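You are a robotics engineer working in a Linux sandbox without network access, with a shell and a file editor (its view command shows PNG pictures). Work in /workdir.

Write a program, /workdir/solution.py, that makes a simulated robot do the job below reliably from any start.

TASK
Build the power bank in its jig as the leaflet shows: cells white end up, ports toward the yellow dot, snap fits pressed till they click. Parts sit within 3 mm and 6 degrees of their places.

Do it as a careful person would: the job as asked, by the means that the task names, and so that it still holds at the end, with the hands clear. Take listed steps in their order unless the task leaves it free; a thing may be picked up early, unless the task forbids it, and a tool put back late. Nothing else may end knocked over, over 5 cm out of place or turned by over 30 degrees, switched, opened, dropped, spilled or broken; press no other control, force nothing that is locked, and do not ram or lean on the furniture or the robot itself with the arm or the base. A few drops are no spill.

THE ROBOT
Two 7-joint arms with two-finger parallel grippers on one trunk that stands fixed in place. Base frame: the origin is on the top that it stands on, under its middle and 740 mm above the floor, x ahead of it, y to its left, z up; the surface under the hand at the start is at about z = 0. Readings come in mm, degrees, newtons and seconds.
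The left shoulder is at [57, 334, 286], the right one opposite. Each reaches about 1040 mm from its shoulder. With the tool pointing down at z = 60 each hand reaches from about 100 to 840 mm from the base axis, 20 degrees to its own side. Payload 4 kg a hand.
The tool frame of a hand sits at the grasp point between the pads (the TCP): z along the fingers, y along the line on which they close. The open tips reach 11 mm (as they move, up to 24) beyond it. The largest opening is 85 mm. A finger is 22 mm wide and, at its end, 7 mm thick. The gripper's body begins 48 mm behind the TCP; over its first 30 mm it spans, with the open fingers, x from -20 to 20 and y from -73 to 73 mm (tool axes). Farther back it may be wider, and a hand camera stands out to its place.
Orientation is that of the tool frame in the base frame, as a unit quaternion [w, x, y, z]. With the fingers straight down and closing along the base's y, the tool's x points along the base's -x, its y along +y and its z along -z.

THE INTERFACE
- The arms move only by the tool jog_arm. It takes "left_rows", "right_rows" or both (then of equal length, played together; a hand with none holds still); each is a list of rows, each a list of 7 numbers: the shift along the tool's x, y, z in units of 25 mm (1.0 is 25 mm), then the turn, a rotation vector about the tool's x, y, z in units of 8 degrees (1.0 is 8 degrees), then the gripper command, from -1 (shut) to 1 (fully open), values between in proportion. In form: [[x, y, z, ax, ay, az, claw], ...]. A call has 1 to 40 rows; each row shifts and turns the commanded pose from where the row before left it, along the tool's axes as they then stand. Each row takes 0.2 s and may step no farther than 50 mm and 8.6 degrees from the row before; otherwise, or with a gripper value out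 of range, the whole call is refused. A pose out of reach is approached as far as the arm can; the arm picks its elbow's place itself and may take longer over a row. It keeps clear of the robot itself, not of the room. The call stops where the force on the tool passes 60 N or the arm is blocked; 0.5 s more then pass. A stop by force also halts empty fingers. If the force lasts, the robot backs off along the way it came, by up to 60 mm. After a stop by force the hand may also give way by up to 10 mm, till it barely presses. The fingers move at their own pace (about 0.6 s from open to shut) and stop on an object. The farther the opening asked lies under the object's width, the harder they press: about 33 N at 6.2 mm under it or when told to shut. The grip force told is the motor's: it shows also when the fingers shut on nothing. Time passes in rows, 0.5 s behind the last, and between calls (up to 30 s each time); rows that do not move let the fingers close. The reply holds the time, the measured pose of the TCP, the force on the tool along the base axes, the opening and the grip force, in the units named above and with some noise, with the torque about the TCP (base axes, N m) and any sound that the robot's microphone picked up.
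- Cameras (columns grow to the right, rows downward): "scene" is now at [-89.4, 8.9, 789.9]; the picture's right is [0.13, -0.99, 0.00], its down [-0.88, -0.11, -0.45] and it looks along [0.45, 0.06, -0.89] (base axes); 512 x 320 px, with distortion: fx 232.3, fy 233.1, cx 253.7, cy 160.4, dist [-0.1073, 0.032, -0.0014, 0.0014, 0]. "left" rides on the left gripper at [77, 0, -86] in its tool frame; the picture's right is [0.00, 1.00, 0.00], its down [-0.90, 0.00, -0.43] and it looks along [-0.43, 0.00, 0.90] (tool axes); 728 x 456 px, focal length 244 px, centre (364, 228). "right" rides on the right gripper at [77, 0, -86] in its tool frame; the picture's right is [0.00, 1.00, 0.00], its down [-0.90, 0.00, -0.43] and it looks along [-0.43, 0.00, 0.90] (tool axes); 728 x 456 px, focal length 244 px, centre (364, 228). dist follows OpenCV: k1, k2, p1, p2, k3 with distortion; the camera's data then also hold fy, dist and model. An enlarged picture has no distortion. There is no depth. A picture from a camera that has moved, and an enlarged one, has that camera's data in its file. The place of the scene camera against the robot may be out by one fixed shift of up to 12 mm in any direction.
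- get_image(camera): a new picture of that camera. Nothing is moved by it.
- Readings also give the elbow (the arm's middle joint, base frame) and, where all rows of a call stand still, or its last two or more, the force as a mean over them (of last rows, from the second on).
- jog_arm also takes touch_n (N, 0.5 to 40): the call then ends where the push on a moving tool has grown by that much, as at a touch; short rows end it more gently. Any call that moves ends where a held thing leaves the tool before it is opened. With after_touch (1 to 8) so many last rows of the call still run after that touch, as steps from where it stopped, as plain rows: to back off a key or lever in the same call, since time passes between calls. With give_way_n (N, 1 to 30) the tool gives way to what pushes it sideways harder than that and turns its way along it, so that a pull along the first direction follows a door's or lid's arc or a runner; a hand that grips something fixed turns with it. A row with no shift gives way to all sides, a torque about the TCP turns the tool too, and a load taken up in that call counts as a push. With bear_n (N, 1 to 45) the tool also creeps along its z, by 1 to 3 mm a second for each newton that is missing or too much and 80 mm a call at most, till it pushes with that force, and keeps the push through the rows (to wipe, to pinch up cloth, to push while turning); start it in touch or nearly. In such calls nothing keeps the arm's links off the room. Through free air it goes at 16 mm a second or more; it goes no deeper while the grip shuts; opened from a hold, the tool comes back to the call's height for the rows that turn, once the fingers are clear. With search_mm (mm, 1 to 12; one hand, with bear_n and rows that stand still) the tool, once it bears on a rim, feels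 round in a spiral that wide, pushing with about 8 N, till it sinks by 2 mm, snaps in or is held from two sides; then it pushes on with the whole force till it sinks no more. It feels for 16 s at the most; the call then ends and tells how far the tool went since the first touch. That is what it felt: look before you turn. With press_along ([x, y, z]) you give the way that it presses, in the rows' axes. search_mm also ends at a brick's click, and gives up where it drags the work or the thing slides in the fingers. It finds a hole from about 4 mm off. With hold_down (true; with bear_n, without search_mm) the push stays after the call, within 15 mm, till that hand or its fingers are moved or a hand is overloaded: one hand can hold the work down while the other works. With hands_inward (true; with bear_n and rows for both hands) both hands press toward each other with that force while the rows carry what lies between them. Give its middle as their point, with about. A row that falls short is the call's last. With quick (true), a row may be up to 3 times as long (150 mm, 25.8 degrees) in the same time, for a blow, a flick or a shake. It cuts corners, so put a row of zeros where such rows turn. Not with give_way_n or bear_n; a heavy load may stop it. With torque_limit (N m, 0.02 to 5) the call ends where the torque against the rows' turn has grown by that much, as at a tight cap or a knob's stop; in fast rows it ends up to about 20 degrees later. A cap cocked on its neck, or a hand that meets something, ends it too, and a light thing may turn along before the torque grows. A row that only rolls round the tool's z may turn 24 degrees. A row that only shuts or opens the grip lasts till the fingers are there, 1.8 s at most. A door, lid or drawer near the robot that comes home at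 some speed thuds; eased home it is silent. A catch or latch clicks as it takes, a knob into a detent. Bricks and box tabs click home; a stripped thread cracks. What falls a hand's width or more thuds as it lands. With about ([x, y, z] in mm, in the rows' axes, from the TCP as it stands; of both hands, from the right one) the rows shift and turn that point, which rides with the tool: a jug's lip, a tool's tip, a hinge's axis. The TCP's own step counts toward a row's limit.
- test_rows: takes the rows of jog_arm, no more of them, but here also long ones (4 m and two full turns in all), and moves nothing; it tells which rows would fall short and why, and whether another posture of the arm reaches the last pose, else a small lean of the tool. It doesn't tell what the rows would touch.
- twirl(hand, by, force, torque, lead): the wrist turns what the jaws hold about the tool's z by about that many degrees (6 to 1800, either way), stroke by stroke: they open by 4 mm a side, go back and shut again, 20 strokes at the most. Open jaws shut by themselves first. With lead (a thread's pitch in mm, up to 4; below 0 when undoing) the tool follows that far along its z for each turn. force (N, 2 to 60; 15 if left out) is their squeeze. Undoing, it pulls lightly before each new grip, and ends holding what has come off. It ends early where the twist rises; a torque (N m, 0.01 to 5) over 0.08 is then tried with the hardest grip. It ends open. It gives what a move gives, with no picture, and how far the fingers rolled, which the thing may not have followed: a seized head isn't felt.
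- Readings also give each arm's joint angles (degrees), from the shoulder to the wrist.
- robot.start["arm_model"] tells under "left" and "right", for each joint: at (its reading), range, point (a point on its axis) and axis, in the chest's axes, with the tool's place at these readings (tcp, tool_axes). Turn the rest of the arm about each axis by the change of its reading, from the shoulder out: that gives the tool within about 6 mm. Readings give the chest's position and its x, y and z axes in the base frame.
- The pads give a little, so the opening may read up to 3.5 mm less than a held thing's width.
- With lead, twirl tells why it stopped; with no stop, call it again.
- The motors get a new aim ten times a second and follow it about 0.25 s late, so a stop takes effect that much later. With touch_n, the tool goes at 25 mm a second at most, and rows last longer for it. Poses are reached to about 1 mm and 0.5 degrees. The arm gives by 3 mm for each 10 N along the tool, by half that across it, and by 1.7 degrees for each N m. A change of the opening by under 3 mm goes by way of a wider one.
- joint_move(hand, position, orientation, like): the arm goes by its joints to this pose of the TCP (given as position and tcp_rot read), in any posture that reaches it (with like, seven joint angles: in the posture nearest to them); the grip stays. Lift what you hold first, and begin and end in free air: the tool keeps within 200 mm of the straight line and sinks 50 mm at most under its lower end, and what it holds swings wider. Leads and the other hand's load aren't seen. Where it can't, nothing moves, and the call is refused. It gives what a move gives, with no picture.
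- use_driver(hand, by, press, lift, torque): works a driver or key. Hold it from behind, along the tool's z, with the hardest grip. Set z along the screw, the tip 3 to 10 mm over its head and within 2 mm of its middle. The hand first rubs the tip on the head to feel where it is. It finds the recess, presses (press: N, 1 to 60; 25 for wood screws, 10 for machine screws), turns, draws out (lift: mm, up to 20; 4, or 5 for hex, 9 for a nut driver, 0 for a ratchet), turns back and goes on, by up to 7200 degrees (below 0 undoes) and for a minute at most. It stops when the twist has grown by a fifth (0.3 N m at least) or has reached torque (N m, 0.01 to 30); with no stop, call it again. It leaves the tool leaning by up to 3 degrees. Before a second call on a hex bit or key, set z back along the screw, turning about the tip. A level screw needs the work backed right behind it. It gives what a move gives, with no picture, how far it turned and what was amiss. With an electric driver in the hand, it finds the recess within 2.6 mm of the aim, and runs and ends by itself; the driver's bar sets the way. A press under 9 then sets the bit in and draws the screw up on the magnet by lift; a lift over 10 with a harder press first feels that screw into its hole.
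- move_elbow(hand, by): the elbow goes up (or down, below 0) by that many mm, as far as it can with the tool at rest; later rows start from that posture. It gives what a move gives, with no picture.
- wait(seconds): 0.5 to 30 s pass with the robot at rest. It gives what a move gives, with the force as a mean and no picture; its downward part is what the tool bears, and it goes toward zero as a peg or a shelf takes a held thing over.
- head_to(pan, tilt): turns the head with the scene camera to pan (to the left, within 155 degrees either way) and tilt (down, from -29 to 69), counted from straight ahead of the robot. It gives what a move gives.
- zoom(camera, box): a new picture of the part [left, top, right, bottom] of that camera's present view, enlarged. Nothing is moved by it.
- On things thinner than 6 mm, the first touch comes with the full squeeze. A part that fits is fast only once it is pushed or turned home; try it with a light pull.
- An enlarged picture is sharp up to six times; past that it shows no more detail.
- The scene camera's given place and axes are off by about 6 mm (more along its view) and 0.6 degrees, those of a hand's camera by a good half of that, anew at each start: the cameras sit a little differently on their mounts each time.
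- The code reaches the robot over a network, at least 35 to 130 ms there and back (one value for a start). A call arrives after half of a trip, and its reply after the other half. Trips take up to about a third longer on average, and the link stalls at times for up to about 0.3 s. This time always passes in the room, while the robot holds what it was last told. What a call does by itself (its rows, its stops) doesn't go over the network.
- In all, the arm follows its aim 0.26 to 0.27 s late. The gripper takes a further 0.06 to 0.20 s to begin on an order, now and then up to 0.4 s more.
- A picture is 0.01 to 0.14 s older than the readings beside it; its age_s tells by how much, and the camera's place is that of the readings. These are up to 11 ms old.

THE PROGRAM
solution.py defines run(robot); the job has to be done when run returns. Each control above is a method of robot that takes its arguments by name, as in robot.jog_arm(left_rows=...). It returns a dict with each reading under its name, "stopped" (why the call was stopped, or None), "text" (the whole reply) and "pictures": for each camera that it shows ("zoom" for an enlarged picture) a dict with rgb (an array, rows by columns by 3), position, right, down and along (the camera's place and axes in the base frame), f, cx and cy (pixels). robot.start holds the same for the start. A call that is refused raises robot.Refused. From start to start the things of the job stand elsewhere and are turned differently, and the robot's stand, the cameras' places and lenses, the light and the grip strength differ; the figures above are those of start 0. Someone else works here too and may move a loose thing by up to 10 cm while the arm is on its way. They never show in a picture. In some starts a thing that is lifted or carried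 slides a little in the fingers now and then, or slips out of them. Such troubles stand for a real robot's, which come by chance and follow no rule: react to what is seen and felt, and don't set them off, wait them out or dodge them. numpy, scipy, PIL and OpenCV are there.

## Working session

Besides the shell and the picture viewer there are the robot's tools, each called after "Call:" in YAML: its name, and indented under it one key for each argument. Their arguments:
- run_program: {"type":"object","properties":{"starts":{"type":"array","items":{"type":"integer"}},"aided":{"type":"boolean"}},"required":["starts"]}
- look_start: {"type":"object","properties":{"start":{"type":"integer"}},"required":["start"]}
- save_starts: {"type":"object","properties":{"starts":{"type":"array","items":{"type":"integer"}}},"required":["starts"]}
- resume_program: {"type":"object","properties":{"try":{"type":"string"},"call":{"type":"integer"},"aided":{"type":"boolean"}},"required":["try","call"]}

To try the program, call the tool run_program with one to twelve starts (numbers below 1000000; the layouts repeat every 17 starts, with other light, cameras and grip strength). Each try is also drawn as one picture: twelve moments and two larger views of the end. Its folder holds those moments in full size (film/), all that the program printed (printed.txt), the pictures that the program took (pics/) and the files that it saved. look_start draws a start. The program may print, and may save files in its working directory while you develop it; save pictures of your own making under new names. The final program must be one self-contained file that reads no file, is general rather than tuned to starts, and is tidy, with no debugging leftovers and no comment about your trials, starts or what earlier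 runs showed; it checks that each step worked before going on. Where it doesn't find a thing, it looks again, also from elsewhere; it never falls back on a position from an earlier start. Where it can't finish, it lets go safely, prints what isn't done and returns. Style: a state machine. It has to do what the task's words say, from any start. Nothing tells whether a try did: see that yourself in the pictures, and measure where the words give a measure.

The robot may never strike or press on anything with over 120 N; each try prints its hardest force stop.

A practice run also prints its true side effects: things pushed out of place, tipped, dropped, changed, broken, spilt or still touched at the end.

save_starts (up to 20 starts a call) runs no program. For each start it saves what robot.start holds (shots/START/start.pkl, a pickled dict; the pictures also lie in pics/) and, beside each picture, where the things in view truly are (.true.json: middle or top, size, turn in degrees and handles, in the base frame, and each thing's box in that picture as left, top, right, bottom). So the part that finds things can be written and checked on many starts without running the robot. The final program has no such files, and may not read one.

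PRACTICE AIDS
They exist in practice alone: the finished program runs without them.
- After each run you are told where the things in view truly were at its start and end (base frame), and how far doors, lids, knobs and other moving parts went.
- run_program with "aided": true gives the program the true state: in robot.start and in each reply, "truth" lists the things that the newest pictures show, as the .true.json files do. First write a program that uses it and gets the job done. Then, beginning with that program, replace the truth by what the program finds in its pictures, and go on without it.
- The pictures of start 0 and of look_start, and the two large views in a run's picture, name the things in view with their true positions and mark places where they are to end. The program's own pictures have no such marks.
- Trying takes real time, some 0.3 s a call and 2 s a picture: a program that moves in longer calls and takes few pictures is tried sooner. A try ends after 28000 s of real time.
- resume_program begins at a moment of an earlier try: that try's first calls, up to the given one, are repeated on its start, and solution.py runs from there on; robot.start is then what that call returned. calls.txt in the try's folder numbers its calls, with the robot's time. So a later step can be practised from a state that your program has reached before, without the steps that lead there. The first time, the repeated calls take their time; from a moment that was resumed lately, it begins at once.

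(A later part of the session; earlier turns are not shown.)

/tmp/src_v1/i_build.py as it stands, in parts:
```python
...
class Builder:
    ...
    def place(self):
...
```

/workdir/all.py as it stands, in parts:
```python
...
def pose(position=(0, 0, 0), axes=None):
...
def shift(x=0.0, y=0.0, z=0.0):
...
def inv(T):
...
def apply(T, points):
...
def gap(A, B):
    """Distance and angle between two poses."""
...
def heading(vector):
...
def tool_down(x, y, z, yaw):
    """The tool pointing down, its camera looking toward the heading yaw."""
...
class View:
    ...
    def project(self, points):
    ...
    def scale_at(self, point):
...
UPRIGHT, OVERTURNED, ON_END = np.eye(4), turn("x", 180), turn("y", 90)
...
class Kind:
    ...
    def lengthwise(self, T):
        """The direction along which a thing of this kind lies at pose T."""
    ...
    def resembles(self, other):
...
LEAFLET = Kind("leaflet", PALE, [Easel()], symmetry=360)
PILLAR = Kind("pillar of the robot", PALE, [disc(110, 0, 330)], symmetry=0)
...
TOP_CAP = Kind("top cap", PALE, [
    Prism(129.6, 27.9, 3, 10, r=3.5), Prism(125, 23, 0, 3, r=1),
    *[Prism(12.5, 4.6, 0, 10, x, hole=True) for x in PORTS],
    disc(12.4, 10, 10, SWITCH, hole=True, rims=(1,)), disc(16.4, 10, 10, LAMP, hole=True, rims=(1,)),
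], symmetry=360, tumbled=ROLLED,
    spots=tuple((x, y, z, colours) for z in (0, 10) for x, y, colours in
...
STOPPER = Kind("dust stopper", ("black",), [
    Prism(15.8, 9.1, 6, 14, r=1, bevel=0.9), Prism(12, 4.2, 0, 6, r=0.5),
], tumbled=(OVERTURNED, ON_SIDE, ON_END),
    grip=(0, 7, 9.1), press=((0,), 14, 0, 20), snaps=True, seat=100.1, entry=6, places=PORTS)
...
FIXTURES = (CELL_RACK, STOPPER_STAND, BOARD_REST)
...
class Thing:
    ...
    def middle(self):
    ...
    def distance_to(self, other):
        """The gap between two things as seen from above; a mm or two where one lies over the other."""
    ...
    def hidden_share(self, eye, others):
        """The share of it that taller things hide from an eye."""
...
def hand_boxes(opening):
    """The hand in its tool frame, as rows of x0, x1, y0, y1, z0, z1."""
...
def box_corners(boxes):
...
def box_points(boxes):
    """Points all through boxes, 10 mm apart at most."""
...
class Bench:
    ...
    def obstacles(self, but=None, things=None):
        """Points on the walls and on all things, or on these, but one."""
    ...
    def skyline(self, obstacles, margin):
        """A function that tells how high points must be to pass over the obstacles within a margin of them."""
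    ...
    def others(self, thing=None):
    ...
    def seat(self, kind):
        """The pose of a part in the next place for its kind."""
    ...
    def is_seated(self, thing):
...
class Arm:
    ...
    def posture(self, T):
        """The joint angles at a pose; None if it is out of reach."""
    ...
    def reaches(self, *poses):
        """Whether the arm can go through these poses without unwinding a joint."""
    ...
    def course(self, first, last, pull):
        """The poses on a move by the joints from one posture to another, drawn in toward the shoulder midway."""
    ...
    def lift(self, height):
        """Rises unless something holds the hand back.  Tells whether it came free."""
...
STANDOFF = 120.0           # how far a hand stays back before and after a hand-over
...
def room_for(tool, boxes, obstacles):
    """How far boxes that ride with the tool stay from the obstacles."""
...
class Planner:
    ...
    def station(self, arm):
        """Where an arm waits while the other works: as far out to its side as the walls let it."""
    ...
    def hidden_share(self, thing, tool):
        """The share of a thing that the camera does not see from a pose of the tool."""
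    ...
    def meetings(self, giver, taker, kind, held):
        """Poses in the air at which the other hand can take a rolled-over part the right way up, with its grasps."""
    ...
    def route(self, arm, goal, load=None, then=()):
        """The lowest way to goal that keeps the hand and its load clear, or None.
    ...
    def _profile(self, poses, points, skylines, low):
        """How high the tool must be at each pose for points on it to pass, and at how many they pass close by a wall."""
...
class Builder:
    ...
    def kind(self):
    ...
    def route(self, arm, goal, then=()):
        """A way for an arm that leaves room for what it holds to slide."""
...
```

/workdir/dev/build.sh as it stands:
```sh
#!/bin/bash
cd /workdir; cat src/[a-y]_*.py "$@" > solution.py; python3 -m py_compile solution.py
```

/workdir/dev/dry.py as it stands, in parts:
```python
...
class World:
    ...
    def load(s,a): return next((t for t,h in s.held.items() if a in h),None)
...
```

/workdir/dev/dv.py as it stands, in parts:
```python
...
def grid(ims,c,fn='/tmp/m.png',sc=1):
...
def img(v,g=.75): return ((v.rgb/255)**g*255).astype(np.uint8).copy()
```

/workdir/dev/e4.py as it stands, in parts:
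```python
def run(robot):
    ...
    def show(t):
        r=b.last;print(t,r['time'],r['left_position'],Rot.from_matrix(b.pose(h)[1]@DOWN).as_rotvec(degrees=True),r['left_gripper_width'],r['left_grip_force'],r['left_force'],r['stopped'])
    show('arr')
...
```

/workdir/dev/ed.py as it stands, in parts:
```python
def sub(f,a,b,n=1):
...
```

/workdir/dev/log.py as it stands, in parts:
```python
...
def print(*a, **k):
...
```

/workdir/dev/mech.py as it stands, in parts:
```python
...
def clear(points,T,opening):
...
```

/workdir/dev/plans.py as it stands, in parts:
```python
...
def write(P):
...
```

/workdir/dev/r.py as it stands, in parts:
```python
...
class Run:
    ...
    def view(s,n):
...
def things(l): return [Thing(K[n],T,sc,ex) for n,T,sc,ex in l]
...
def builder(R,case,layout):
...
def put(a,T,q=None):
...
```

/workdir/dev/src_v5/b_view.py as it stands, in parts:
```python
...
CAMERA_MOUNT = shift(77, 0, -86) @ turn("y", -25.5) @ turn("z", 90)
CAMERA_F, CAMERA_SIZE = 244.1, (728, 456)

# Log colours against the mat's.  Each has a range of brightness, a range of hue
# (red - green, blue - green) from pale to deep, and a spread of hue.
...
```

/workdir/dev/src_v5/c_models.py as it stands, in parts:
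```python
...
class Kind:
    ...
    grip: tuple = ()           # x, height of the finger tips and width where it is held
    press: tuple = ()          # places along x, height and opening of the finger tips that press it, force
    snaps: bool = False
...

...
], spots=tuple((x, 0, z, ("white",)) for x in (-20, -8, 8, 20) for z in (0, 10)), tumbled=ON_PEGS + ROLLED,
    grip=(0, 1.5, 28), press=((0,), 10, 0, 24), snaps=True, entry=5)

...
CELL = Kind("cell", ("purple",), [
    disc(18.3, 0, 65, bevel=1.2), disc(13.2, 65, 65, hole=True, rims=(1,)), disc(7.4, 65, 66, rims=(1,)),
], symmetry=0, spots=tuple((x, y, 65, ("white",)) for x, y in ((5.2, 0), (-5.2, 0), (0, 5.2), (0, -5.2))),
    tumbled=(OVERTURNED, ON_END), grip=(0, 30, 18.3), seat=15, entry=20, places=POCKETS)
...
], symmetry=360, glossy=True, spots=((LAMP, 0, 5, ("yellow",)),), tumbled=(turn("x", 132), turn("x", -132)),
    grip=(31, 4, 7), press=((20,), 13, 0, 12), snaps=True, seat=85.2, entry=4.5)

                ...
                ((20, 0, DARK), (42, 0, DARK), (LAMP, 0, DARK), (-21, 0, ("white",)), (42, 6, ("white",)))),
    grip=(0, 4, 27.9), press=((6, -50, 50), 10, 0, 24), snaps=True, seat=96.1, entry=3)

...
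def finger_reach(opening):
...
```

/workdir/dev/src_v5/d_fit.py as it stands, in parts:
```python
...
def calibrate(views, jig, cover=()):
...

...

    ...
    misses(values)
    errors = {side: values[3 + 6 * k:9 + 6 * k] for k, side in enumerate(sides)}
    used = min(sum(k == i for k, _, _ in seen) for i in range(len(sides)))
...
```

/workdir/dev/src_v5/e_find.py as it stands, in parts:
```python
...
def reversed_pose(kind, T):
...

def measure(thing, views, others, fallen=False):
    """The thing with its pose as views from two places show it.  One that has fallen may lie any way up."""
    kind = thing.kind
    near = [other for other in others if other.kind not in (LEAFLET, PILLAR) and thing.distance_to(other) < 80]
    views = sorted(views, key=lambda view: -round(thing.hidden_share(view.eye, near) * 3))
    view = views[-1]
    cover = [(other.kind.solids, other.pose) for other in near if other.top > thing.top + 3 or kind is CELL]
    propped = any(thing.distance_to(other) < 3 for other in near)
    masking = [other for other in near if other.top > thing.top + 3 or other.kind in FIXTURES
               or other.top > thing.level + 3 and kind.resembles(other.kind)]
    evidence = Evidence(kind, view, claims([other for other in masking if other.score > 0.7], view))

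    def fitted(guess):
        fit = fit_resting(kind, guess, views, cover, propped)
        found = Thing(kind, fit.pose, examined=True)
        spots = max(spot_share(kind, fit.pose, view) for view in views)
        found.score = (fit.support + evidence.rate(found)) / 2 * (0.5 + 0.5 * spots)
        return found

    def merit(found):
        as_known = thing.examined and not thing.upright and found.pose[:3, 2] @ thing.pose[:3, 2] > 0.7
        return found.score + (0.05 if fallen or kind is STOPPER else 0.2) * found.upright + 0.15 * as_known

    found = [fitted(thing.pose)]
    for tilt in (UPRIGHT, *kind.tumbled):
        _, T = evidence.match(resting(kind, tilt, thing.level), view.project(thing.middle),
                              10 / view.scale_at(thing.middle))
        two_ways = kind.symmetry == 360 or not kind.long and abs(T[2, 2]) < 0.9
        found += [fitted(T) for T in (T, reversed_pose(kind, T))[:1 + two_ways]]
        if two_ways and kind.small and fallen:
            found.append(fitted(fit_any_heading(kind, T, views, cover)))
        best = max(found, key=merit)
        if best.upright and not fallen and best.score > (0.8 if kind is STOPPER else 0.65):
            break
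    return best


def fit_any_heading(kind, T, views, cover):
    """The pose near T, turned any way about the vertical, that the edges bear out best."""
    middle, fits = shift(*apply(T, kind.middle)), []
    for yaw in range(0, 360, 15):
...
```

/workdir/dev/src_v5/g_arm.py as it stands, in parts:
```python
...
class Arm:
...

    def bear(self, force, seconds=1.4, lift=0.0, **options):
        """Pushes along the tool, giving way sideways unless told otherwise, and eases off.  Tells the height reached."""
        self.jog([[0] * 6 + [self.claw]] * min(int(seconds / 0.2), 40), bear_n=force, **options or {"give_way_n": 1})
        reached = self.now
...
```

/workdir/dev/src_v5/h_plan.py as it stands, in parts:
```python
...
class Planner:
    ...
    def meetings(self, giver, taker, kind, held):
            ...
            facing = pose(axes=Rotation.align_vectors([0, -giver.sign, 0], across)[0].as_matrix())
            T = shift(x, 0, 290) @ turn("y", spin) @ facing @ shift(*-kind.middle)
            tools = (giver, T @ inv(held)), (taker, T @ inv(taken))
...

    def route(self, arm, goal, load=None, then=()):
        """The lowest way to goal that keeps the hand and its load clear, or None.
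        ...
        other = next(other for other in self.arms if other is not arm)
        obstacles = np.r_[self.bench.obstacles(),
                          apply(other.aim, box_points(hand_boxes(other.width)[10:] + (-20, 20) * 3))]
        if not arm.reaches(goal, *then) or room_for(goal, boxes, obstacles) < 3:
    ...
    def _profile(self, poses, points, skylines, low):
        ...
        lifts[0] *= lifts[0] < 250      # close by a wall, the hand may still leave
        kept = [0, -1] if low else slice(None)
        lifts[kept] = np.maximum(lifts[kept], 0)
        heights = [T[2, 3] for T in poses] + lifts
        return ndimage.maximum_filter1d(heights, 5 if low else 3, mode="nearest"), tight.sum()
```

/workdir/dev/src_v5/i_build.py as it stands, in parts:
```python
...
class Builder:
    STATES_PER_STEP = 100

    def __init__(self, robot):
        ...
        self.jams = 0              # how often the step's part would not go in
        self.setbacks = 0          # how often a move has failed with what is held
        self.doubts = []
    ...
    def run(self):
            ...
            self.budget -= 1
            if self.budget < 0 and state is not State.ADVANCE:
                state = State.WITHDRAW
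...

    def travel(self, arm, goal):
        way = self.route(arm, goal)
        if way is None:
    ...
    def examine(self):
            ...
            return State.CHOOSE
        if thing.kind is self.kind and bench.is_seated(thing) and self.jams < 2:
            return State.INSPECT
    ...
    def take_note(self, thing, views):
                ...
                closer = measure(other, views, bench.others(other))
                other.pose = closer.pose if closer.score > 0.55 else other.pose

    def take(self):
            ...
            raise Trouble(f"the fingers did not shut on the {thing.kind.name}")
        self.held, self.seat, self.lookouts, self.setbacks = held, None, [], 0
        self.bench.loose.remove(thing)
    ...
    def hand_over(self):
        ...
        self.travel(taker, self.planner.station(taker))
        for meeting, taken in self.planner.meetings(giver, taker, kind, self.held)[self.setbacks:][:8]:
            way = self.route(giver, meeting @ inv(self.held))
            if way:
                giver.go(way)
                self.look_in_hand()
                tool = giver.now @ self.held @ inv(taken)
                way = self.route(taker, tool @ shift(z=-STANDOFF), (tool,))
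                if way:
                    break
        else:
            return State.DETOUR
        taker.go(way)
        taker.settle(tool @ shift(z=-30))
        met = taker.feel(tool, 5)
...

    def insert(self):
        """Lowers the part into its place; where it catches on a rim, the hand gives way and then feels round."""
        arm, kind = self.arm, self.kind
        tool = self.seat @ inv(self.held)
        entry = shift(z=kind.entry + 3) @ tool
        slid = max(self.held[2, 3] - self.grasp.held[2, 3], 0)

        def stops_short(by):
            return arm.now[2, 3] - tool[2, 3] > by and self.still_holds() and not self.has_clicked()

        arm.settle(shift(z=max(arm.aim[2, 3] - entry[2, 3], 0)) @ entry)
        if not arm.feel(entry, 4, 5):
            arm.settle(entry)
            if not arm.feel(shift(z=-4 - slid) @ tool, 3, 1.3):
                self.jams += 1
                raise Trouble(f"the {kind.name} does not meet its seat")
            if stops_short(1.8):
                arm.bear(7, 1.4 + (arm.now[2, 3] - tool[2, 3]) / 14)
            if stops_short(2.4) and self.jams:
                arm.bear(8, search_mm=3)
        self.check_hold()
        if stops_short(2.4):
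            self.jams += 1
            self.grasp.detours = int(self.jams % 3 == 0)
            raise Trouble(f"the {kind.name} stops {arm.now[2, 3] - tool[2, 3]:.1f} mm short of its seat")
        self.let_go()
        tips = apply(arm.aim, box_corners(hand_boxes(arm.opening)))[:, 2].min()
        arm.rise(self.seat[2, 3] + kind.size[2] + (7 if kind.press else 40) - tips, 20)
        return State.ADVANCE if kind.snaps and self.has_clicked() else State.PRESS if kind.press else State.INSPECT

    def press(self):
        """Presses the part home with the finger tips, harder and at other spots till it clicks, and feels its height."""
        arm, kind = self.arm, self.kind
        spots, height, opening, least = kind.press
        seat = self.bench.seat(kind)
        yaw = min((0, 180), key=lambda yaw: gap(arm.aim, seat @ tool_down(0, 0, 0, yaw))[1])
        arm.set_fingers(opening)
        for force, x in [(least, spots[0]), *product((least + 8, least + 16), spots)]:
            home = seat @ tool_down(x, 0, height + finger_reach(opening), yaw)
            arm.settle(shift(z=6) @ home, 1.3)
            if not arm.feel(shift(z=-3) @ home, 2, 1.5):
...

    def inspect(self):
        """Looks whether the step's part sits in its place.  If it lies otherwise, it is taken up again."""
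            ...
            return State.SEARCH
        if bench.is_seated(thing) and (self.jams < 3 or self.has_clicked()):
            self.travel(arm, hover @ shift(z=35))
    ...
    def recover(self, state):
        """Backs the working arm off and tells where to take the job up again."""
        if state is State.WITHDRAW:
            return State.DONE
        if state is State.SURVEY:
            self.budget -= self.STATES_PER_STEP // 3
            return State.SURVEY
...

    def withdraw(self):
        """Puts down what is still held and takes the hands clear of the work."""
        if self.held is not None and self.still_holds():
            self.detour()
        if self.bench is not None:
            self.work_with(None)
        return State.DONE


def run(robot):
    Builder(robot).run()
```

```bash
cd /workdir; dev/build.sh; cd dev; cat dv.py | head -30; cat > x.py <<'E'
from r import *
R=Run('026_start95');b=builder(R,48,95%17);L,Rr=b.arms;P=b.planner
held=R.C[50][4];kind=TOP_CAP
print([ (t.kind.name,t.middle.round()) for t in b.bench.others()])
print(b.bench.extent,P.station(L)[:3,3])
L.opening=47.9;L.readings['left_gripper_width']=47.9;Rr.readings['right_gripper_width']=27.8
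for meeting,taken in P.meetings(Rr,L,kind,held)[:8]:
    put(Rr,meeting@inv(held));tool=meeting@inv(taken);goal=tool@shift(z=-STANDOFF)
    boxes=hand_boxes(47.9);ob=b.bench.obstacles();oh=apply(Rr.aim,box_points(hand_boxes(27.8)[10:]+(-20,20)*3))
    print(tool[:3,3],tool[:3,2],L.posture(goal).round(),L.reaches(goal,tool),room_for(goal,boxes,ob),room_for(goal,boxes,oh),P.route(L,goal,None,(tool,)) is not None)
    points=box_points(boxes);sk=[b.bench.skyline(np.r_[ob,oh],m) for m in (16,4)]
    poses=[L.aim,*L.course(L.joints,L.posture(goal),0)[1:-1],goal];h,t=P._profile(poses,points,sk,False);print('   ',(h-[T[2,3] for T in poses]).round())
E
timeout 300 python3 x.py
```

```text
import sys,glob,pickle,os
sys.path.insert(0,'/workdir/dev')
exec(compile(''.join(open(f).read() for f in sorted(glob.glob('/workdir/src/[a-y]_*.py'))),'/workdir/all.py','exec'))
open('/workdir/all.py','w').write(''.join(open(f).read() for f in sorted(glob.glob('/workdir/src/[a-y]_*.py'))))
np.set_printoptions(precision=2,suppress=True,linewidth=170)
PAL=np.array([(110,150,110),(70,100,70),(255,255,255),(170,170,170),(0,0,0),(70,90,200),(160,0,220),(230,0,0),(0,200,200),(0,100,0),(255,255,0),(255,140,0),(140,90,40)],np.uint8)
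def grid(ims,c,fn='/tmp/m.png',sc=1):
    ims=[np.ascontiguousarray(i) for i in ims]
    h=max(i.shape[0] for i in ims);w=max(i.shape[1] for i in ims)
    ims=[cv2.copyMakeBorder(i,0,h-i.shape[0],0,w-i.shape[1],0) for i in ims]
    while len(ims)%c: ims.append(ims[0]*0)
    o=np.vstack([np.hstack(ims[i:i+c]) for i in range(0,len(ims),c)])[...,::-1]
    cv2.imwrite(fn,cv2.resize(o,None,fx=sc,fy=sc,interpolation=cv2.INTER_AREA) if sc!=1 else o)

def draw(im,kind,T,v,col=(255,0,0),cover=()):
    P,D=visible_edges(kind,T,v,cover)
    for u,w in v.project(apply(T,P)): cv2.circle(im,(int((u-.5)*8),int((w-.5)*8)),6,col,-1,cv2.LINE_AA,3)
    return im
def img(v,g=.75): return ((v.rgb/255)**g*255).astype(np.uint8).copy()
[('jig', array([ 380., -170.,    8.])), ('leaflet', array([ 535., -118.,  132.])), ('pillar of the robot', array([ 57., 334., 165.])), ('pillar of the robot', array([  57., -334.,  165.])), ('pillar of the robot', array([-15.,   0., 165.])), ('bottom cap', array([ 380., -170.,   19.])), ('black cell holder', array([ 380., -170.,   35.])), ('cell', array([ 380., -221.,   60.])), ('cell', array([ 380., -201.,   60.])), ('cell', array([ 380., -180.,   60.])), ('cell', array([ 380., -160.,   60.])), ('cell', array([ 380., -139.,   60.])), ('cell', array([ 380., -119.,   60.])), ('red cell holder', array([ 380., -170.,   92.])), ('charge board', array([ 380., -170.,  104.])), ('torch reflector', array([ 380., -210.,  104.])), ('sleeve', array([ 380., -170.,   65.])), ('cell rack', array([461.,  54.,  11.])), ('button', array([ 487., -135.,    4.])), ('stopper stand', array([ 326., -324.,    5.])), ('board rest', array([ 254., -386.,    6.])), ('torch lens', array([ 270., -277.,    4.])), ('dust stopper', array([ 211., -190.,    7.])), ('dust stopper', array([290.,   0.,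   5.])), ('top cap', array([ 331., -532.,    5.]))]
[ 740.   -829.93  480.07] [460.1 330.3 340. ]
[455.    17.3  315.98] [-0. -1. -0.] [-16.  42.   0. 114. -75.  97.   6.] True 0.0 18.0 False
    [  0.  23.  18.  13.   9.   5. 236. 268. 306. 345. 379. 408. 430. 449. 444.]
[470.   17.3 320. ] [-0. -1.  0.] [-16.  42.   0. 111. -76.  97. -26.] True 0.0 18.0 False
    [  0.  17.  15.  12.   9.   6.   4.   2.   2.   3. 294. 325. 351. 372. 389. 404. 415. 425. 421.]
[485.    17.3  315.98] [-0. -1.  0.] [-15.  43.   0. 108. -77.  97. -58.] True 0.0 18.0 False
    [  0.  14.  12.  10.   9.   7.   5.   4.   3.   1.   1.   2.   3. 298. 320. 336. 350. 361. 371. 388. 410. 429. 446. 444.]
[385.    17.3  315.98] [-0. -1. -0.] [-20.  38.   0. 126. -71.  95.  15.] True 0.0 18.0 False
    [  0.  29.  22.  15. 212. 261. 293. 338. 378. 411. 435. 452. 444.]
[485.    17.3  315.98] [-0. -1.  0.] [-15.  43.   0. 108. -77.  97. 122.] True 0.0 18.0 False
    [  0.  25.  18.  13.   7.   2. 277. 321. 360. 393. 423. 449. 444.]
[455.    17.3  264.02] [ 0. -1. -0.] [-16.  49.   0. 114. -74.  95. -47.] True 0.0 18.0 False
    [  0.  18.  16.  14.  12.   9.   8.   6.   4.   3.   1. 314. 343. 368. 386. 404. 417. 430. 454. 476. 495. 496.]
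[470.   17.3 320. ] [-0. -1. -0.] [-16.  42.   0. 111. -76.  97. 154.] True 0.0 18.0 False
    [  0.  25.  19.  13.   7.   2. 265. 307. 345. 376. 403. 427. 421.]
[470.   17.3 260. ] [ 0. -1.  0.] [-16.  50.   0. 111. -75.  95. -19.] True 0.0 18.0 False
    [  0.  22.  18.  15.  12.   9.   7.   4. 266. 315. 352. 385. 413. 435. 453. 468. 480. 481.]
```

```bash
cd /workdir/dev; cat ed.py; cat > x.py <<'E'
from ed import *
f='/workdir/src/c_models.py'
sub(f,"    press: tuple = ()          # places along x, height and opening of the finger tips that press it, force","    press: tuple = ()          # x, height and opening of the finger tips that press it, and their force")
s=open(f).read();import re
s=s.replace("press=((0,), ","press=(0, ").replace("press=((20,), ","press=(20, ").replace("press=((6, -50, 50), ","press=(6, ");open(f,'w').write(s)
f='/workdir/src/d_fit.py'
sub(f,"errors = {side: values[3 + 6 * k:9 + 6 * k] for k, side in enumerate(sides)}","errors = {side: values[3 + 6 * k:9 + 6 * k] + CLOSE_RANGE_TRIM for k, side in enumerate(sides)}")
f='/workdir/src/b_view.py'
sub(f,"CAMERA_F, CAMERA_SIZE = 244.1, (728, 456)\n","CAMERA_F, CAMERA_SIZE = 244.1, (728, 456)\nCLOSE_RANGE_TRIM = (-0.15, 0.45, 0.1, 0, 0, 0)      # suits a camera calibrated from afar to work at the finger tips\n")
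f='/workdir/src/i_build.py'
s=open(f).read()
a=s.index("    def insert(self):");b=s.index("    def inspect(self):")
s=s[:a]+'''    def insert(self):
        """Lowers the part into its place.  Where it catches on a rim, the hand gives way, or tries again beside it."""
        arm, kind = self.arm, self.kind
        tool = self.seat @ shift(*self.NUDGES[self.jams % len(self.NUDGES)]) @ inv(self.held)
        entry = shift(z=kind.entry + 3) @ tool
        slid = max(self.held[2, 3] - self.grasp.held[2, 3], 0)
        heard = len(self.sounds)

        def stops_short(by):
            return arm.now[2, 3] - tool[2, 3] > by and self.still_holds() and "snap" not in self.sounds[heard:]

        arm.settle(shift(z=max(arm.aim[2, 3] - entry[2, 3], 0)) @ entry)
        if not arm.feel(entry, 4, 5):
            arm.settle(entry)
            if not arm.feel(shift(z=-4 - slid) @ tool, 3, 1.3):
                self.jams += 3
                raise Trouble(f"the {kind.name} does not meet its seat")
            if stops_short(1.6):
                arm.bear(7, 1.4 + (arm.now[2, 3] - tool[2, 3]) / 14)
        self.check_hold()
        if stops_short(12 if kind is CELL else min(kind.entry - 1.1, 2.4)):      # a cell drops in by itself
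            self.jams += 1
            self.grasp.detours = int(self.jams % 3 == 0)
            raise Trouble(f"the {kind.name} stops {arm.now[2, 3] - tool[2, 3]:.1f} mm short of its seat")
        self.let_go()
        tips = apply(arm.aim, box_corners(hand_boxes(arm.opening)))[:, 2].min()
        arm.rise(self.seat[2, 3] + kind.size[2] + (7 if kind.press else 40) - tips, 20)
        return State.ADVANCE if kind.snaps and self.has_clicked() else State.PRESS if kind.press else State.INSPECT

    def press(self):
        """Feels the part's height with the finger tips and presses it home, harder and harder till it clicks."""
        arm, kind = self.arm, self.kind
        x, height, opening, least = kind.press
        homes = [self.bench.seat(kind) @ tool_down(x, 0, height + finger_reach(opening), yaw) for yaw in (0, 180)]
        home = min(homes, key=lambda home: gap(arm.aim, home)[1])
        arm.set_fingers(opening)
        for force in (least, least + 8, least + 16):
            arm.settle(shift(z=6) @ home, 1.3)
            touched = arm.feel(shift(z=-3) @ home, 2, 0.6)
            self.on_rim = touched and arm.now[2, 3] - home[2, 3] > kind.entry - 0.8 and not self.has_clicked()
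            if self.on_rim or not touched:
                arm.rise(12)
                return State.INSPECT
            proud = arm.bear(force, lift=7) - home[2, 3]
            if proud < 2.5 and (self.has_clicked() or not kind.snaps):
                return State.ADVANCE
        if self.has_clicked():
            self.doubts.append(f"The {kind.name} has clicked, but stands {proud:.1f} mm too high.")
        elif proud < 1.2 and (self.jams > 2 or kind not in self.bench.fallen):
            self.doubts.append(f"The {kind.name} sits in its place, but no click was heard.")
        else:
            return State.INSPECT
        return State.ADVANCE

'''+s[b:]
open(f,'w').write(s)
sub(f,"    STATES_PER_STEP = 100\n","    STATES_PER_STEP, JAMS_PER_STEP = 120, 12\n    NUDGES = ((0, 0), (0, 0), (0.8, 0), (0, 0), (-0.8, 0), (0, 0.7), (0, 0), (0, -0.7))\n")
sub(f,"        self.setbacks = 0 ","        self.on_rim = False        # whether it was felt to rest on the rim of its place\n        self.setbacks = 0 ")
sub(f,"if self.budget < 0 and state is not State.ADVANCE:","if (self.budget < 0 or self.jams > self.JAMS_PER_STEP) and state is not State.ADVANCE:")
sub(f,"bench.is_seated(thing) and self.jams < 2:","bench.is_seated(thing) and self.jams < 2 and not self.on_rim:")
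sub(f,"bench.is_seated(thing) and (self.jams < 3 or self.has_clicked()):","bench.is_seated(thing) and (self.jams < 3 and not self.on_rim or self.has_clicked()):")
sub(f,"self.held, self.seat, self.lookouts, self.setbacks = held, None, [], 0","self.held, self.seat, self.lookouts, self.setbacks, self.on_rim = held, None, [], 0, False")
sub(f,'''        for meeting, taken in self.planner.meetings(giver, taker, kind, self.held)[self.setbacks:][:8]:
            way = self.route(giver, meeting @ inv(self.held))
            if way:
                giver.go(way)
                self.look_in_hand()
                tool = giver.now @ self.held @ inv(taken)
                way = self.route(taker, tool @ shift(z=-STANDOFF), (tool,))
                if way:
                    break
        else:
            return State.DETOUR
        taker.go(way)
''','''        for meeting, taken in self.planner.meetings(giver, taker, kind, self.held)[self.setbacks:][:20]:
            way, tool = self.route(giver, meeting @ inv(self.held)), meeting @ inv(taken)
            if way and self.planner.route(taker, tool @ shift(z=-STANDOFF), other_at=way.goal):
                break
        else:
            return State.DETOUR
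        giver.go(way)
        self.look_in_hand()
        tool = giver.now @ self.held @ inv(taken)
        self.travel(taker, tool @ shift(z=-STANDOFF), (tool,))
''')
sub(f,'''    def travel(self, arm, goal):
        way = self.route(arm, goal)''','''    def travel(self, arm, goal, then=()):
        way = self.route(arm, goal, then)''')
f='/workdir/src/h_plan.py'
sub(f,"def route(self, arm, goal, load=None, then=()):","def route(self, arm, goal, load=None, then=(), other_at=None):")
sub(f,'''        obstacles = np.r_[self.bench.obstacles(),
                          apply(other.aim, box_points(hand_boxes(other.width)[10:] + (-20, 20) * 3))]''','''        other_hand = box_points(hand_boxes(other.width)[10:] + (-20, 20) * 3)
        obstacles = np.r_[self.bench.obstacles(), apply(other.aim if other_at is None else other_at, other_hand)]''')
sub(f,"T = shift(x, 0, 290) @","T = shift(x, 0.6 * self.bench.plate[1, 3], 290) @")
sub(f,'''        kept = [0, -1] if low else slice(None)
        lifts[kept] = np.maximum(lifts[kept], 0)
        heights = [T[2, 3] for T in poses] + lifts
''','''        places = np.array([T[:3, 3] for T in poses])
        ramps = [end[2] - 1.5 * np.linalg.norm(places[:, :2] - end[:2], axis=1) for end in places[[0, -1]]]
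        heights = np.maximum(places[:, 2] + lifts, np.maximum(*ramps) if low else places[:, 2])
''')
f='/workdir/src/g_arm.py'
sub(f,'''    def bear(self, force, seconds=1.4, lift=0.0, **options):
        """Pushes along the tool, giving way sideways unless told otherwise, and eases off.  Tells the height reached."""
        self.jog([[0] * 6 + [self.claw]] * min(int(seconds / 0.2), 40), bear_n=force, **options or {"give_way_n": 1})''','''    def bear(self, force, seconds=1.4, lift=0.0):
        """Pushes along the tool, giving way sideways, and eases off.  Tells the height reached."""
        self.jog([[0] * 6 + [self.claw]] * min(int(seconds / 0.2), 40), bear_n=force, give_way_n=1)''')
E
python3 x.py; cat > x.py <<'E'
from r import *
R=Run('026_start95')
ims=[]
for c in (60,63):
    for n in R.C[c][1]: ims.append(img(R.view(n)))
grid(ims,2)
E
python3 x.py; python3 - <<'E'
import json,glob,collections
c=collections.Counter()
for f in glob.glob('/workdir/shots/*/pics/*.true.json'):
    d=json.load(open(f));d=d if isinstance(d,list) else d.get('things',d)
    for t in d:
        if t.get('tilt',0)>3: c[t['name'],t['tilt']]+=1
print(c)
E
```

```text
def sub(f,a,b,n=1):
    f='/workdir/src/'+f if '/' not in f else f
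    s=open(f).read();assert s.count(a)>=1,(f,a);assert n is None or s.count(a)==n,(f,a,s.count(a));open(f,'w').write(s.replace(a,b))
Counter({('charge board', 6): 12, ('dust stopper', 90): 12, ('charge board', 8): 6})
```

View /tmp/m.png

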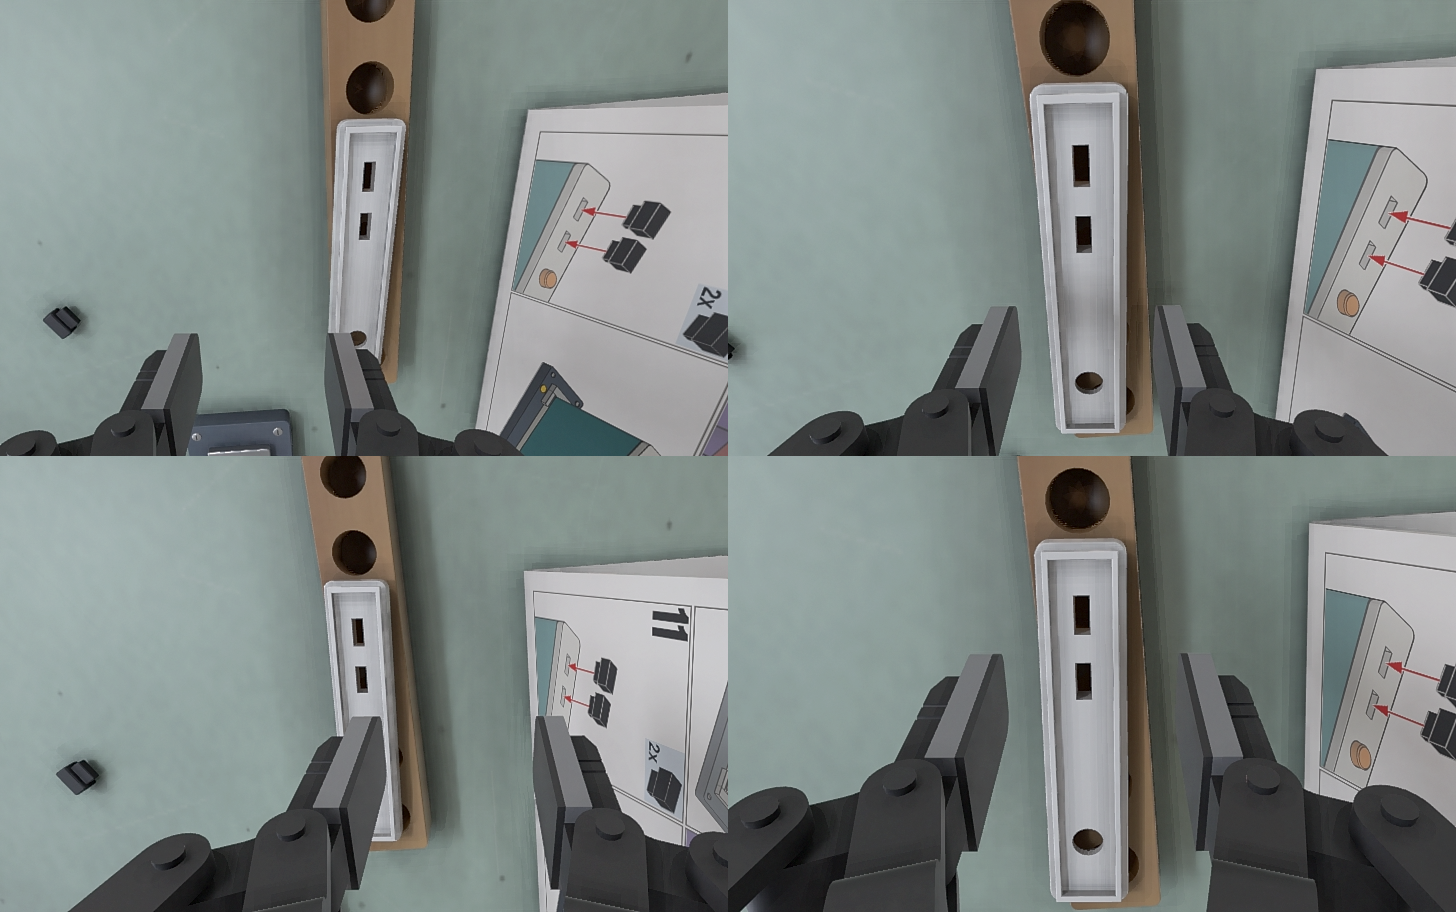

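```bash
cd /workdir/dev; cat > x.py <<'E'
from ed import *
f='/workdir/src/e_find.py'
s=open(f).read()
a=s.index("def measure(thing");b=s.index("def fit_any_heading")
s=s[:a]+'''def measure(thing, views, others, fallen=False):
    """The thing with its pose as views from two places show it.  One that has fallen may lie on another."""
    near = [other for other in others if other.kind not in (LEAFLET, PILLAR) and thing.distance_to(other) < 80]
    guesses, eye = [thing], views[0].eye
    for level in {round(other.top) for other in near if fallen and other.top < 30 and thing.distance_to(other) < 3}:
        if level > thing.level + 4:
            rise = (eye - thing.middle) * (level - thing.level) / (eye - thing.middle)[2]
            guesses.append(replace(thing, pose=shift(*rise) @ thing.pose))
    return max((measure_on_level(guess, views, near, fallen) for guess in guesses),
               key=lambda found: found.score - 0.1 * (found.level > thing.level + 4))


def measure_on_level(thing, views, near, fallen):
    """Measures a thing that lies about as high as was thought, any way up."""
    kind = thing.kind
    views = sorted(views, key=lambda view: -round(thing.hidden_share(view.eye, near) * 3))
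    view = views[-1]
    cover = [(other.kind.solids, other.pose) for other in near if other.top > thing.top + 3 or kind is CELL]
    propped = kind not in FIXTURES and any(thing.distance_to(other) < 3 for other in near)
    masking = [other for other in near if other.top > thing.top + 3 or other.kind in FIXTURES
               or other.top > thing.level + 3 and kind.resembles(other.kind)]
    evidence = Evidence(kind, view, claims([other for other in masking if other.score > 0.7], view))

    def fitted(guess):
        fit = fit_resting(kind, guess, views, cover, propped)
        found = Thing(kind, fit.pose, examined=True)
        spots = max(spot_share(kind, fit.pose, view) for view in views)
        found.score = (fit.support + evidence.rate(found)) / 2 * (0.5 + 0.5 * spots)
        return found

    def merit(found):
        as_known = thing.examined and not thing.upright and found.pose[:3, 2] @ thing.pose[:3, 2] > 0.7
        return found.score + (0.05 if fallen or kind is STOPPER else 0.2) * found.upright + 0.15 * as_known

    found = [fitted(thing.pose)]
    for tilt in (UPRIGHT, *kind.tumbled):
        _, T = evidence.match(resting(kind, tilt, thing.level), view.project(thing.middle),
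                              10 / view.scale_at(thing.middle))
        two_ways = kind.symmetry == 360 or not kind.long and abs(T[2, 2]) < 0.9
        found += [fitted(T) for T in (T, reversed_pose(kind, T))[:1 + two_ways]]
        if two_ways and kind.small and fallen:
            found.append(fitted(fit_any_heading(kind, T, views, cover)))
        best = max(found, key=merit)
        if best.upright and not fallen and best.score > (0.8 if kind is STOPPER else 0.65):
            break
    return best


'''+s[b:]
open(f,'w').write(s)
sub('i_build.py',"other.pose = closer.pose if closer.score > 0.55 else other.pose","other.pose = closer.pose if closer.score > max(other.score - 0.25, 0.55) else other.pose")
E
python3 x.py; cat > x.py <<'E'
from r import *
import dv,time
R=Run('026_start95')
def th(t): return '%s %s yaw %.0f tilt %.0f s %.2f' % (t.kind.name, t.middle.round(1), heading(t.kind.lengthwise(t.pose)), np.degrees(np.arccos(np.clip(t.pose[2, 2], -1, 1))),t.score)
old=dv.measure_on_level
def m(t,*a):
    r=old(t,*a);print('   ',th(t),'->',th(r));return r
dv.measure_on_level=m
for c in (60,63):
    C=R.C[c];t=time.time();o=things(R.C[60][3]);r=measure(things(C[2])[0],[R.view(n) for n in C[1]],o,True);print(th(r),time.time()-t)
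E
timeout 500 python3 x.py
```

```text
    top cap [458.8  28.6   5. ] yaw 86 tilt 0 s 0.77 -> top cap [459.   29.4  10.3] yaw 86 tilt 10 s 0.61
    top cap [454.9  36.7  27. ] yaw 86 tilt 0 s 0.77 -> top cap [455.9  28.7  26.2] yaw 86 tilt 178 s 0.78
top cap [455.9  28.7  26.2] yaw 86 tilt 178 s 0.78 14.988844633102417
    top cap [459.   29.4  10.3] yaw 86 tilt 10 s 0.80 -> top cap [455.5  28.6  21.7] yaw 86 tilt 2 s 0.58
    top cap [464.4  36.7  32.3] yaw 86 tilt 10 s 0.80 -> top cap [455.6  28.7  22.4] yaw 86 tilt 2 s 0.59
top cap [455.6  28.7  22.4] yaw 86 tilt 2 s 0.59 17.00786828994751
```

```bash
cd /workdir/dev; python3 - <<'E'
from ed import *
sub('e_find.py',"                              10 / view.scale_at(thing.middle))","                              (16 if fallen else 10) / view.scale_at(thing.middle))")
f='/workdir/src/i_build.py'
s=open(f).read()
a=s.index("    def withdraw(self):");b=s.index("def run(robot)")
s=s[:a]+'''    def withdraw(self):
        """Puts down what is still held, on the free mat or else right where it is, and takes the hands clear."""
        arm = self.arm
        if self.held is not None and self.still_holds():
            if self.setbacks < 4:
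                self.detour()
            else:
                arm.feel(shift(z=-apply(arm.aim @ self.held, self.grasp.thing.kind.corners)[:, 2].min()) @ arm.aim, 2)
                self.let_go()
                arm.lift(60)
        if self.bench is not None:
            self.work_with(None)
        return State.DONE


'''+s[b:]
open(f,'w').write(s)
sub(f,'''        if state is State.WITHDRAW:
            return State.DONE
''','''        if state is State.WITHDRAW:
            self.setbacks += 1
            return State.WITHDRAW if self.setbacks < 8 else State.DONE
''')
E
timeout 500 python3 x.py & timeout 500 python3 dry.py fallen 109 | cut -c1-200 | tail -40; wait; grep -v "^[0-9]* ok .*tr [0-9]* *$" /tmp/fallen.txt | cut -c1-170
```

```text
    top cap [458.8  28.6   5. ] yaw 86 tilt 0 s 0.77 -> top cap [459.3  30.7   7.3] yaw 86 tilt 11 s 0.61
    top cap [454.9  36.7  27. ] yaw 86 tilt 0 s 0.77 -> top cap [455.9  28.7  26.2] yaw 86 tilt 178 s 0.78
top cap [455.9  28.7  26.2] yaw 86 tilt 178 s 0.78 20.775330305099487
    top cap [459.   29.4  10.3] yaw 86 tilt 10 s 0.80 -> top cap [455.6  28.6  22.1] yaw 86 tilt 2 s 0.59
    top cap [464.4  36.7  32.3] yaw 86 tilt 10 s 0.80 -> top cap [455.8  28.4  23.7] yaw 86 tilt 0 s 0.62
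top cap [455.8  28.4  23.7] yaw 86 tilt 0 s 0.62 18.654932737350464
   42 choose -> TAKE cpu 0.6 ('right', 'cell [ 540. -400.   33.] yaw -60 tilt 180', 'yaw -240 lean 50 w 18 det 2 cost 382')
   49 take -> CARRY cpu 0.2 
   49 carry -> DETOUR cpu 0.0 
   66 lies cell [ 515. -475.    9.] yaw -90 tilt 90
   69 detour -> CHOOSE cpu 7.5 
   75 choose -> EXAMINE cpu 0.4 ('right', 'cell [ 515. -475.    9.] yaw -90 tilt 90', 'yaw -90 lean -0 w 18 det 2 cost 397')
   78 examine -> CHOOSE cpu 0.1 
   78 choose -> TAKE cpu 0.1 ('right', 'cell [ 514. -474.    9.] yaw -90 tilt 90', 'yaw -90 lean -0 w 18 det 2 cost 354')
   84 take -> CARRY cpu 0.2 
   84 carry -> DETOUR cpu 0.0 
   97 lies cell [ 539. -425.    9.] yaw 150 tilt 90
  100 detour -> CHOOSE cpu 4.7 
  120 choose -> EXAMINE cpu 2.8 ('right', 'cell [ 540. -425.    9.] yaw 150 tilt 90', 'yaw -210 lean -0 w 18 det 2 cost 391')
  122 examine -> CHOOSE cpu 0.2 
  141 choose -> EXAMINE cpu 2.8 ('right', 'cell [ 539. -426.    9.] yaw 150 tilt 90', 'yaw -210 lean -0 w 18 det 2 cost 348')
  143 examine -> CHOOSE cpu 0.2 
  157 choose -> EXAMINE cpu 2.2 ('right', 'cell [ 539. -425.    9.] yaw 150 tilt 90', 'yaw -30 lean -0 w 18 det 2 cost 398')
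  159 examine -> CHOOSE cpu 0.1 
  166 choose -> EXAMINE cpu 1.7 ('right', 'cell [ 539. -425.    9.] yaw 150 tilt 90', 'yaw -30 lean -0 w 18 det 2 cost 358')
  169 examine -> CHOOSE cpu 0.1 
  176 choose -> EXAMINE cpu 1.5 ('right', 'cell [ 539. -426.    9.] yaw 150 tilt 90', 'yaw -30 lean -0 w 18 det 2 cost 428')
  178 examine -> CHOOSE cpu 0.1 
  191 choose -> EXAMINE cpu 1.7 ('right', 'cell [ 539. -425.    9.] yaw 150 tilt 90', 'yaw -210 lean -15 w 18 det 2 cost 430')
  193 examine -> CHOOSE cpu 0.1 
  212 choose -> EXAMINE cpu 1.9 ('right', 'cell [ 539. -425.    9.] yaw 150 tilt 90', 'yaw -210 lean -15 w 18 det 2 cost 390')
  214 examine -> CHOOSE cpu 0.1 
  233 choose -> EXAMINE cpu 2.3 ('right', 'cell [ 539. -425.    9.] yaw 150 tilt 90', 'yaw -210 lean -15 w 18 det 2 cost 460')
  235 examine -> CHOOSE cpu 0.1 
  249 choose -> EXAMINE cpu 2.4 ('right', 'cell [ 539. -425.    9.] yaw 150 tilt 90', 'yaw -30 lean 15 w 18 det 2 cost 472')
  251 examine -> CHOOSE cpu 0.1 
  260 choose -> EXAMINE cpu 2.1 ('right', 'cell [ 539. -425.    9.] yaw 150 tilt 90', 'yaw -30 lean 15 w 18 det 2 cost 432')
  262 examine -> CHOOSE cpu 0.1 
  270 choose -> EXAMINE cpu 2.7 ('right', 'cell [ 539. -425.    9.] yaw 150 tilt 90', 'yaw -30 lean 15 w 18 det 2 cost 502')
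  273 examine -> CHOOSE cpu 0.1 
  287 choose -> EXAMINE cpu 1.9 ('right', 'cell [ 539. -425.    9.] yaw 150 tilt 90', 'yaw -210 lean 15 w 18 det 2 cost 516')
  289 examine -> CHOOSE cpu 0.2 
  310 choose -> EXAMINE cpu 2.2 ('right', 'cell [ 539. -425.    9.] yaw 150 tilt 90', 'yaw -210 lean 15 w 18 det 2 cost 395')
  312 examine -> CHOOSE cpu 0.1 
  323 withdraw -> DONE cpu 0.6 
  323 PRINT Not built in: cell.
108 ok cell [ 445. -127.    9.] yaw -126 tilt 90 t=97 cpu=20 ex 3 det 2 ho 0 se 0 tr 0 ['arms', 'hand-pillar ', 'pole']
109 FAIL cell [ 361. -214.   33.] yaw -20 tilt 180 t=323 cpu=68 ex 16 det 3 ho 0 se 0 tr 0 
111 ok button [294. 232.   6.] yaw -57 tilt 90 t=96 cpu=19 ex 3 det 2 ho 0 se 0 tr 0 ['hand-mat']
113 FAIL cell [ 347. -280.    9.] yaw 135 tilt 90 t=193 cpu=20 ex 1 det 0 ho 0 se 21 tr 0 
116 ok dust stopper [ 316. -125.    8.] yaw -29 tilt 90 t=109 cpu=15 ex 3 det 2 ho 0 se 0 tr 0 ['pole']
117 ok torch reflector [176.  -1.   6.] yaw 59 tilt 180 t=146 cpu=22 ex 5 det 2 ho 0 se 0 tr 0 ['hand-mat', 'pole']
119 ok cell [444. -18.  33.] yaw 3 tilt 180 t=100 cpu=13 ex 3 det 2 ho 0 se 0 tr 0 ['pole']
120 ok cell [243. -53.   9.] yaw 146 tilt 90 t=125 cpu=13 ex 3 det 2 ho 0 se 0 tr 0 ['pole']
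121 ok bottom cap [136. 220.   7.] yaw 74 tilt 180 t=99 cpu=12 ex 2 det 1 ho 1 se 0 tr 0 ['arms']
122 ok dust stopper [224.  84.   5.] yaw -62 tilt 90 t=83 cpu=13 ex 3 det 2 ho 0 se 0 tr 0 ['pole']
123 ok cell [325.  93.   9.] yaw -68 tilt 90 t=100 cpu=13 ex 3 det 2 ho 0 se 0 tr 0 ['arms', 'hand-part', 'hand-pillar ', 'pole']
129 ok torch reflector [ 206. -295.    6.] yaw -172 tilt 180 t=94 cpu=13 ex 3 det 2 ho 0 se 0 tr 0 ['hand-mat', 'pole']
130 FAIL button [ 335. -222.    6.] yaw 45 tilt 90 t=177 cpu=113 ex 1 det 0 ho 0 se 21 tr 0 
132 ok torch lens [202.  37.   8.] yaw -34 tilt 90 t=58 cpu=7 ex 2 det 1 ho 0 se 0 tr 0 ['arms', 'hand-mat', 'pole']
135 ok dust stopper [457. -33.   5.] yaw 128 tilt 90 t=148 cpu=26 ex 5 det 2 ho 0 se 0 tr 0 ['arms', 'pole']
142 ok cell [ 309. -112.   33.] yaw 121 tilt 180 t=110 cpu=20 ex 3 det 2 ho 0 se 0 tr 0 ['arms', 'pole']
144 ok torch lens [ 351. -156.    8.] yaw -176 tilt 90 t=105 cpu=26 ex 4 det 2 ho 0 se 0 tr 0 ['hand-mat', 'pole']
146 FAIL button [415. -96.   6.] yaw 68 tilt 90 t=183 cpu=125 ex 1 det 0 ho 0 se 21 tr 0 
148 ok cell [221. -18.  33.] yaw 148 tilt 180 t=178 cpu=24 ex 4 det 3 ho 0 se 0 tr 0 ['arms', 'pole']
149 ok cell [294. 166.   9.] yaw 88 tilt 90 t=117 cpu=17 ex 3 det 2 ho 0 se 0 tr 0 ['pole']
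150 FAIL cell [ 477. -159.    9.] yaw 18 tilt 90 t=398 cpu=48 ex 18 det 2 ho 0 se 0 tr 0 
151 ok cell [251.   8.  33.] yaw -53 tilt 180 t=115 cpu=26 ex 3 det 2 ho 0 se 0 tr 0 ['arms', 'pole']
152 ok torch lens [ 310. -171.    8.] yaw 25 tilt 90 t=111 cpu=25 ex 3 det 2 ho 0 se 0 tr 0 ['arms', 'hand-mat']
153 ok button [ 300. -210.    6.] yaw -125 tilt 90 t=92 cpu=22 ex 3 det 2 ho 0 se 0 tr 0 ['arms', 'hand-mat', 'pole']
155 ok cell [264.  44.   9.] yaw 133 tilt 90 t=95 cpu=18 ex 3 det 2 ho 0 se 0 tr 0 ['arms', 'hand-pillar ', 'pole']
156 ok dust stopper [309.  25.   5.] yaw 140 tilt 90 t=110 cpu=26 ex 3 det 2 ho 0 se 0 tr 0 ['pole']
158 ok cell [ 291. -288.    9.] yaw 41 tilt 90 t=118 cpu=21 ex 3 det 2 ho 0 se 0 tr 0 ['arms', 'pole']
160 ok cell [ 169. -363.    9.] yaw 143 tilt 90 t=114 cpu=20 ex 3 det 2 ho 0 se 0 tr 0 ['arms', 'pole']
164 ok dust stopper [ 389. -348.    5.] yaw -161 tilt 90 t=106 cpu=17 ex 3 det 2 ho 0 se 0 tr 0 ['arms', 'pole']
165 ok torch lens [210.  46.   8.] yaw 25 tilt 90 t=123 cpu=17 ex 3 det 2 ho 0 se 0 tr 0 ['hand-mat']
167 ok torch lens [ 435. -160.    8.] yaw -62 tilt 90 t=126 cpu=17 ex 3 det 2 ho 0 se 0 tr 0 ['arms', 'hand-mat', 'pole']
168 ok dust stopper [ 416. -115.    5.] yaw 73 tilt 90 t=109 cpu=17 ex 3 det 2 ho 0 se 0 tr 0 ['pole']
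171 ok torch lens [331. -53.   8.] yaw -169 tilt 90 t=70 cpu=11 ex 2 det 1 ho 0 se 0 tr 0 ['arms', 'hand-mat', 'pole']
172 ok torch lens [377. 119.   8.] yaw 95 tilt 90 t=113 cpu=23 ex 3 det 2 ho 0 se 0 tr 0 ['arms', 'hand-mat', 'pole']
173 ok torch lens [436. 119.   8.] yaw 77 tilt 90 t=104 cpu=20 ex 3 det 2 ho 0 se 0 tr 0 ['hand-mat']
174 ok dust stopper [336. -64.   8.] yaw -26 tilt 90 t=97 cpu=37 ex 4 det 2 ho 0 se 0 tr 0 ['pole']
177 ok torch lens [325. -90.   8.] yaw -15 tilt 90 t=113 cpu=23 ex 3 det 2 ho 0 se 0 tr 0 ['hand-mat', 'pole']
178 ok torch reflector [276.  51.   6.] yaw -102 tilt 180 t=155 cpu=30 ex 5 det 3 ho 0 se 0 tr 0 ['arms', 'hand-mat', 'hand-pillar ', 'pole']
179 ok torch reflector [373. -15.   7.] yaw 126 tilt 90 t=103 cpu=17 ex 3 det 2 ho 0 se 0 tr 0 ['hand-mat', 'pole']
180 ok dust stopper [ 317. -164.    7.] yaw 76 tilt 180 t=143 cpu=30 ex 5 det 4 ho 0 se 0 tr 0 ['pole']
182 ok torch reflector [ 105. -195.    6.] yaw 128 tilt 180 t=166 cpu=37 ex 4 det 3 ho 0 se 0 tr 0 ['arms', 'hand-mat']
185 FAIL cell [327. -43.   9.] yaw -75 tilt 90 t=172 cpu=30 ex 1 det 0 ho 0 se 21 tr 0 
186 ok torch lens [ 267. -111.    8.] yaw -162 tilt 90 t=91 cpu=18 ex 3 det 2 ho 0 se 0 tr 0 ['arms', 'hand-mat', 'hand-pillar ', 'pole']
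187 ok button [312. -25.   6.] yaw 161 tilt 90 t=119 cpu=37 ex 4 det 3 ho 0 se 0 tr 0 ['arms', 'hand-mat', 'pole']
189 ok dust stopper [129. 111.   8.] yaw 77 tilt 90 t=104 cpu=17 ex 3 det 2 ho 0 se 0 tr 0 ['arms', 'hand-pillar ', 'pole']
193 ok torch lens [ 489. -166.    8.] yaw -26 tilt 90 t=92 cpu=22 ex 3 det 2 ho 0 se 0 tr 0 ['hand-mat']
194 ok torch reflector [423. 203.   7.] yaw -133 tilt 90 t=109 cpu=21 ex 3 det 2 ho 0 se 0 tr 0 ['hand-mat', 'pole']
```

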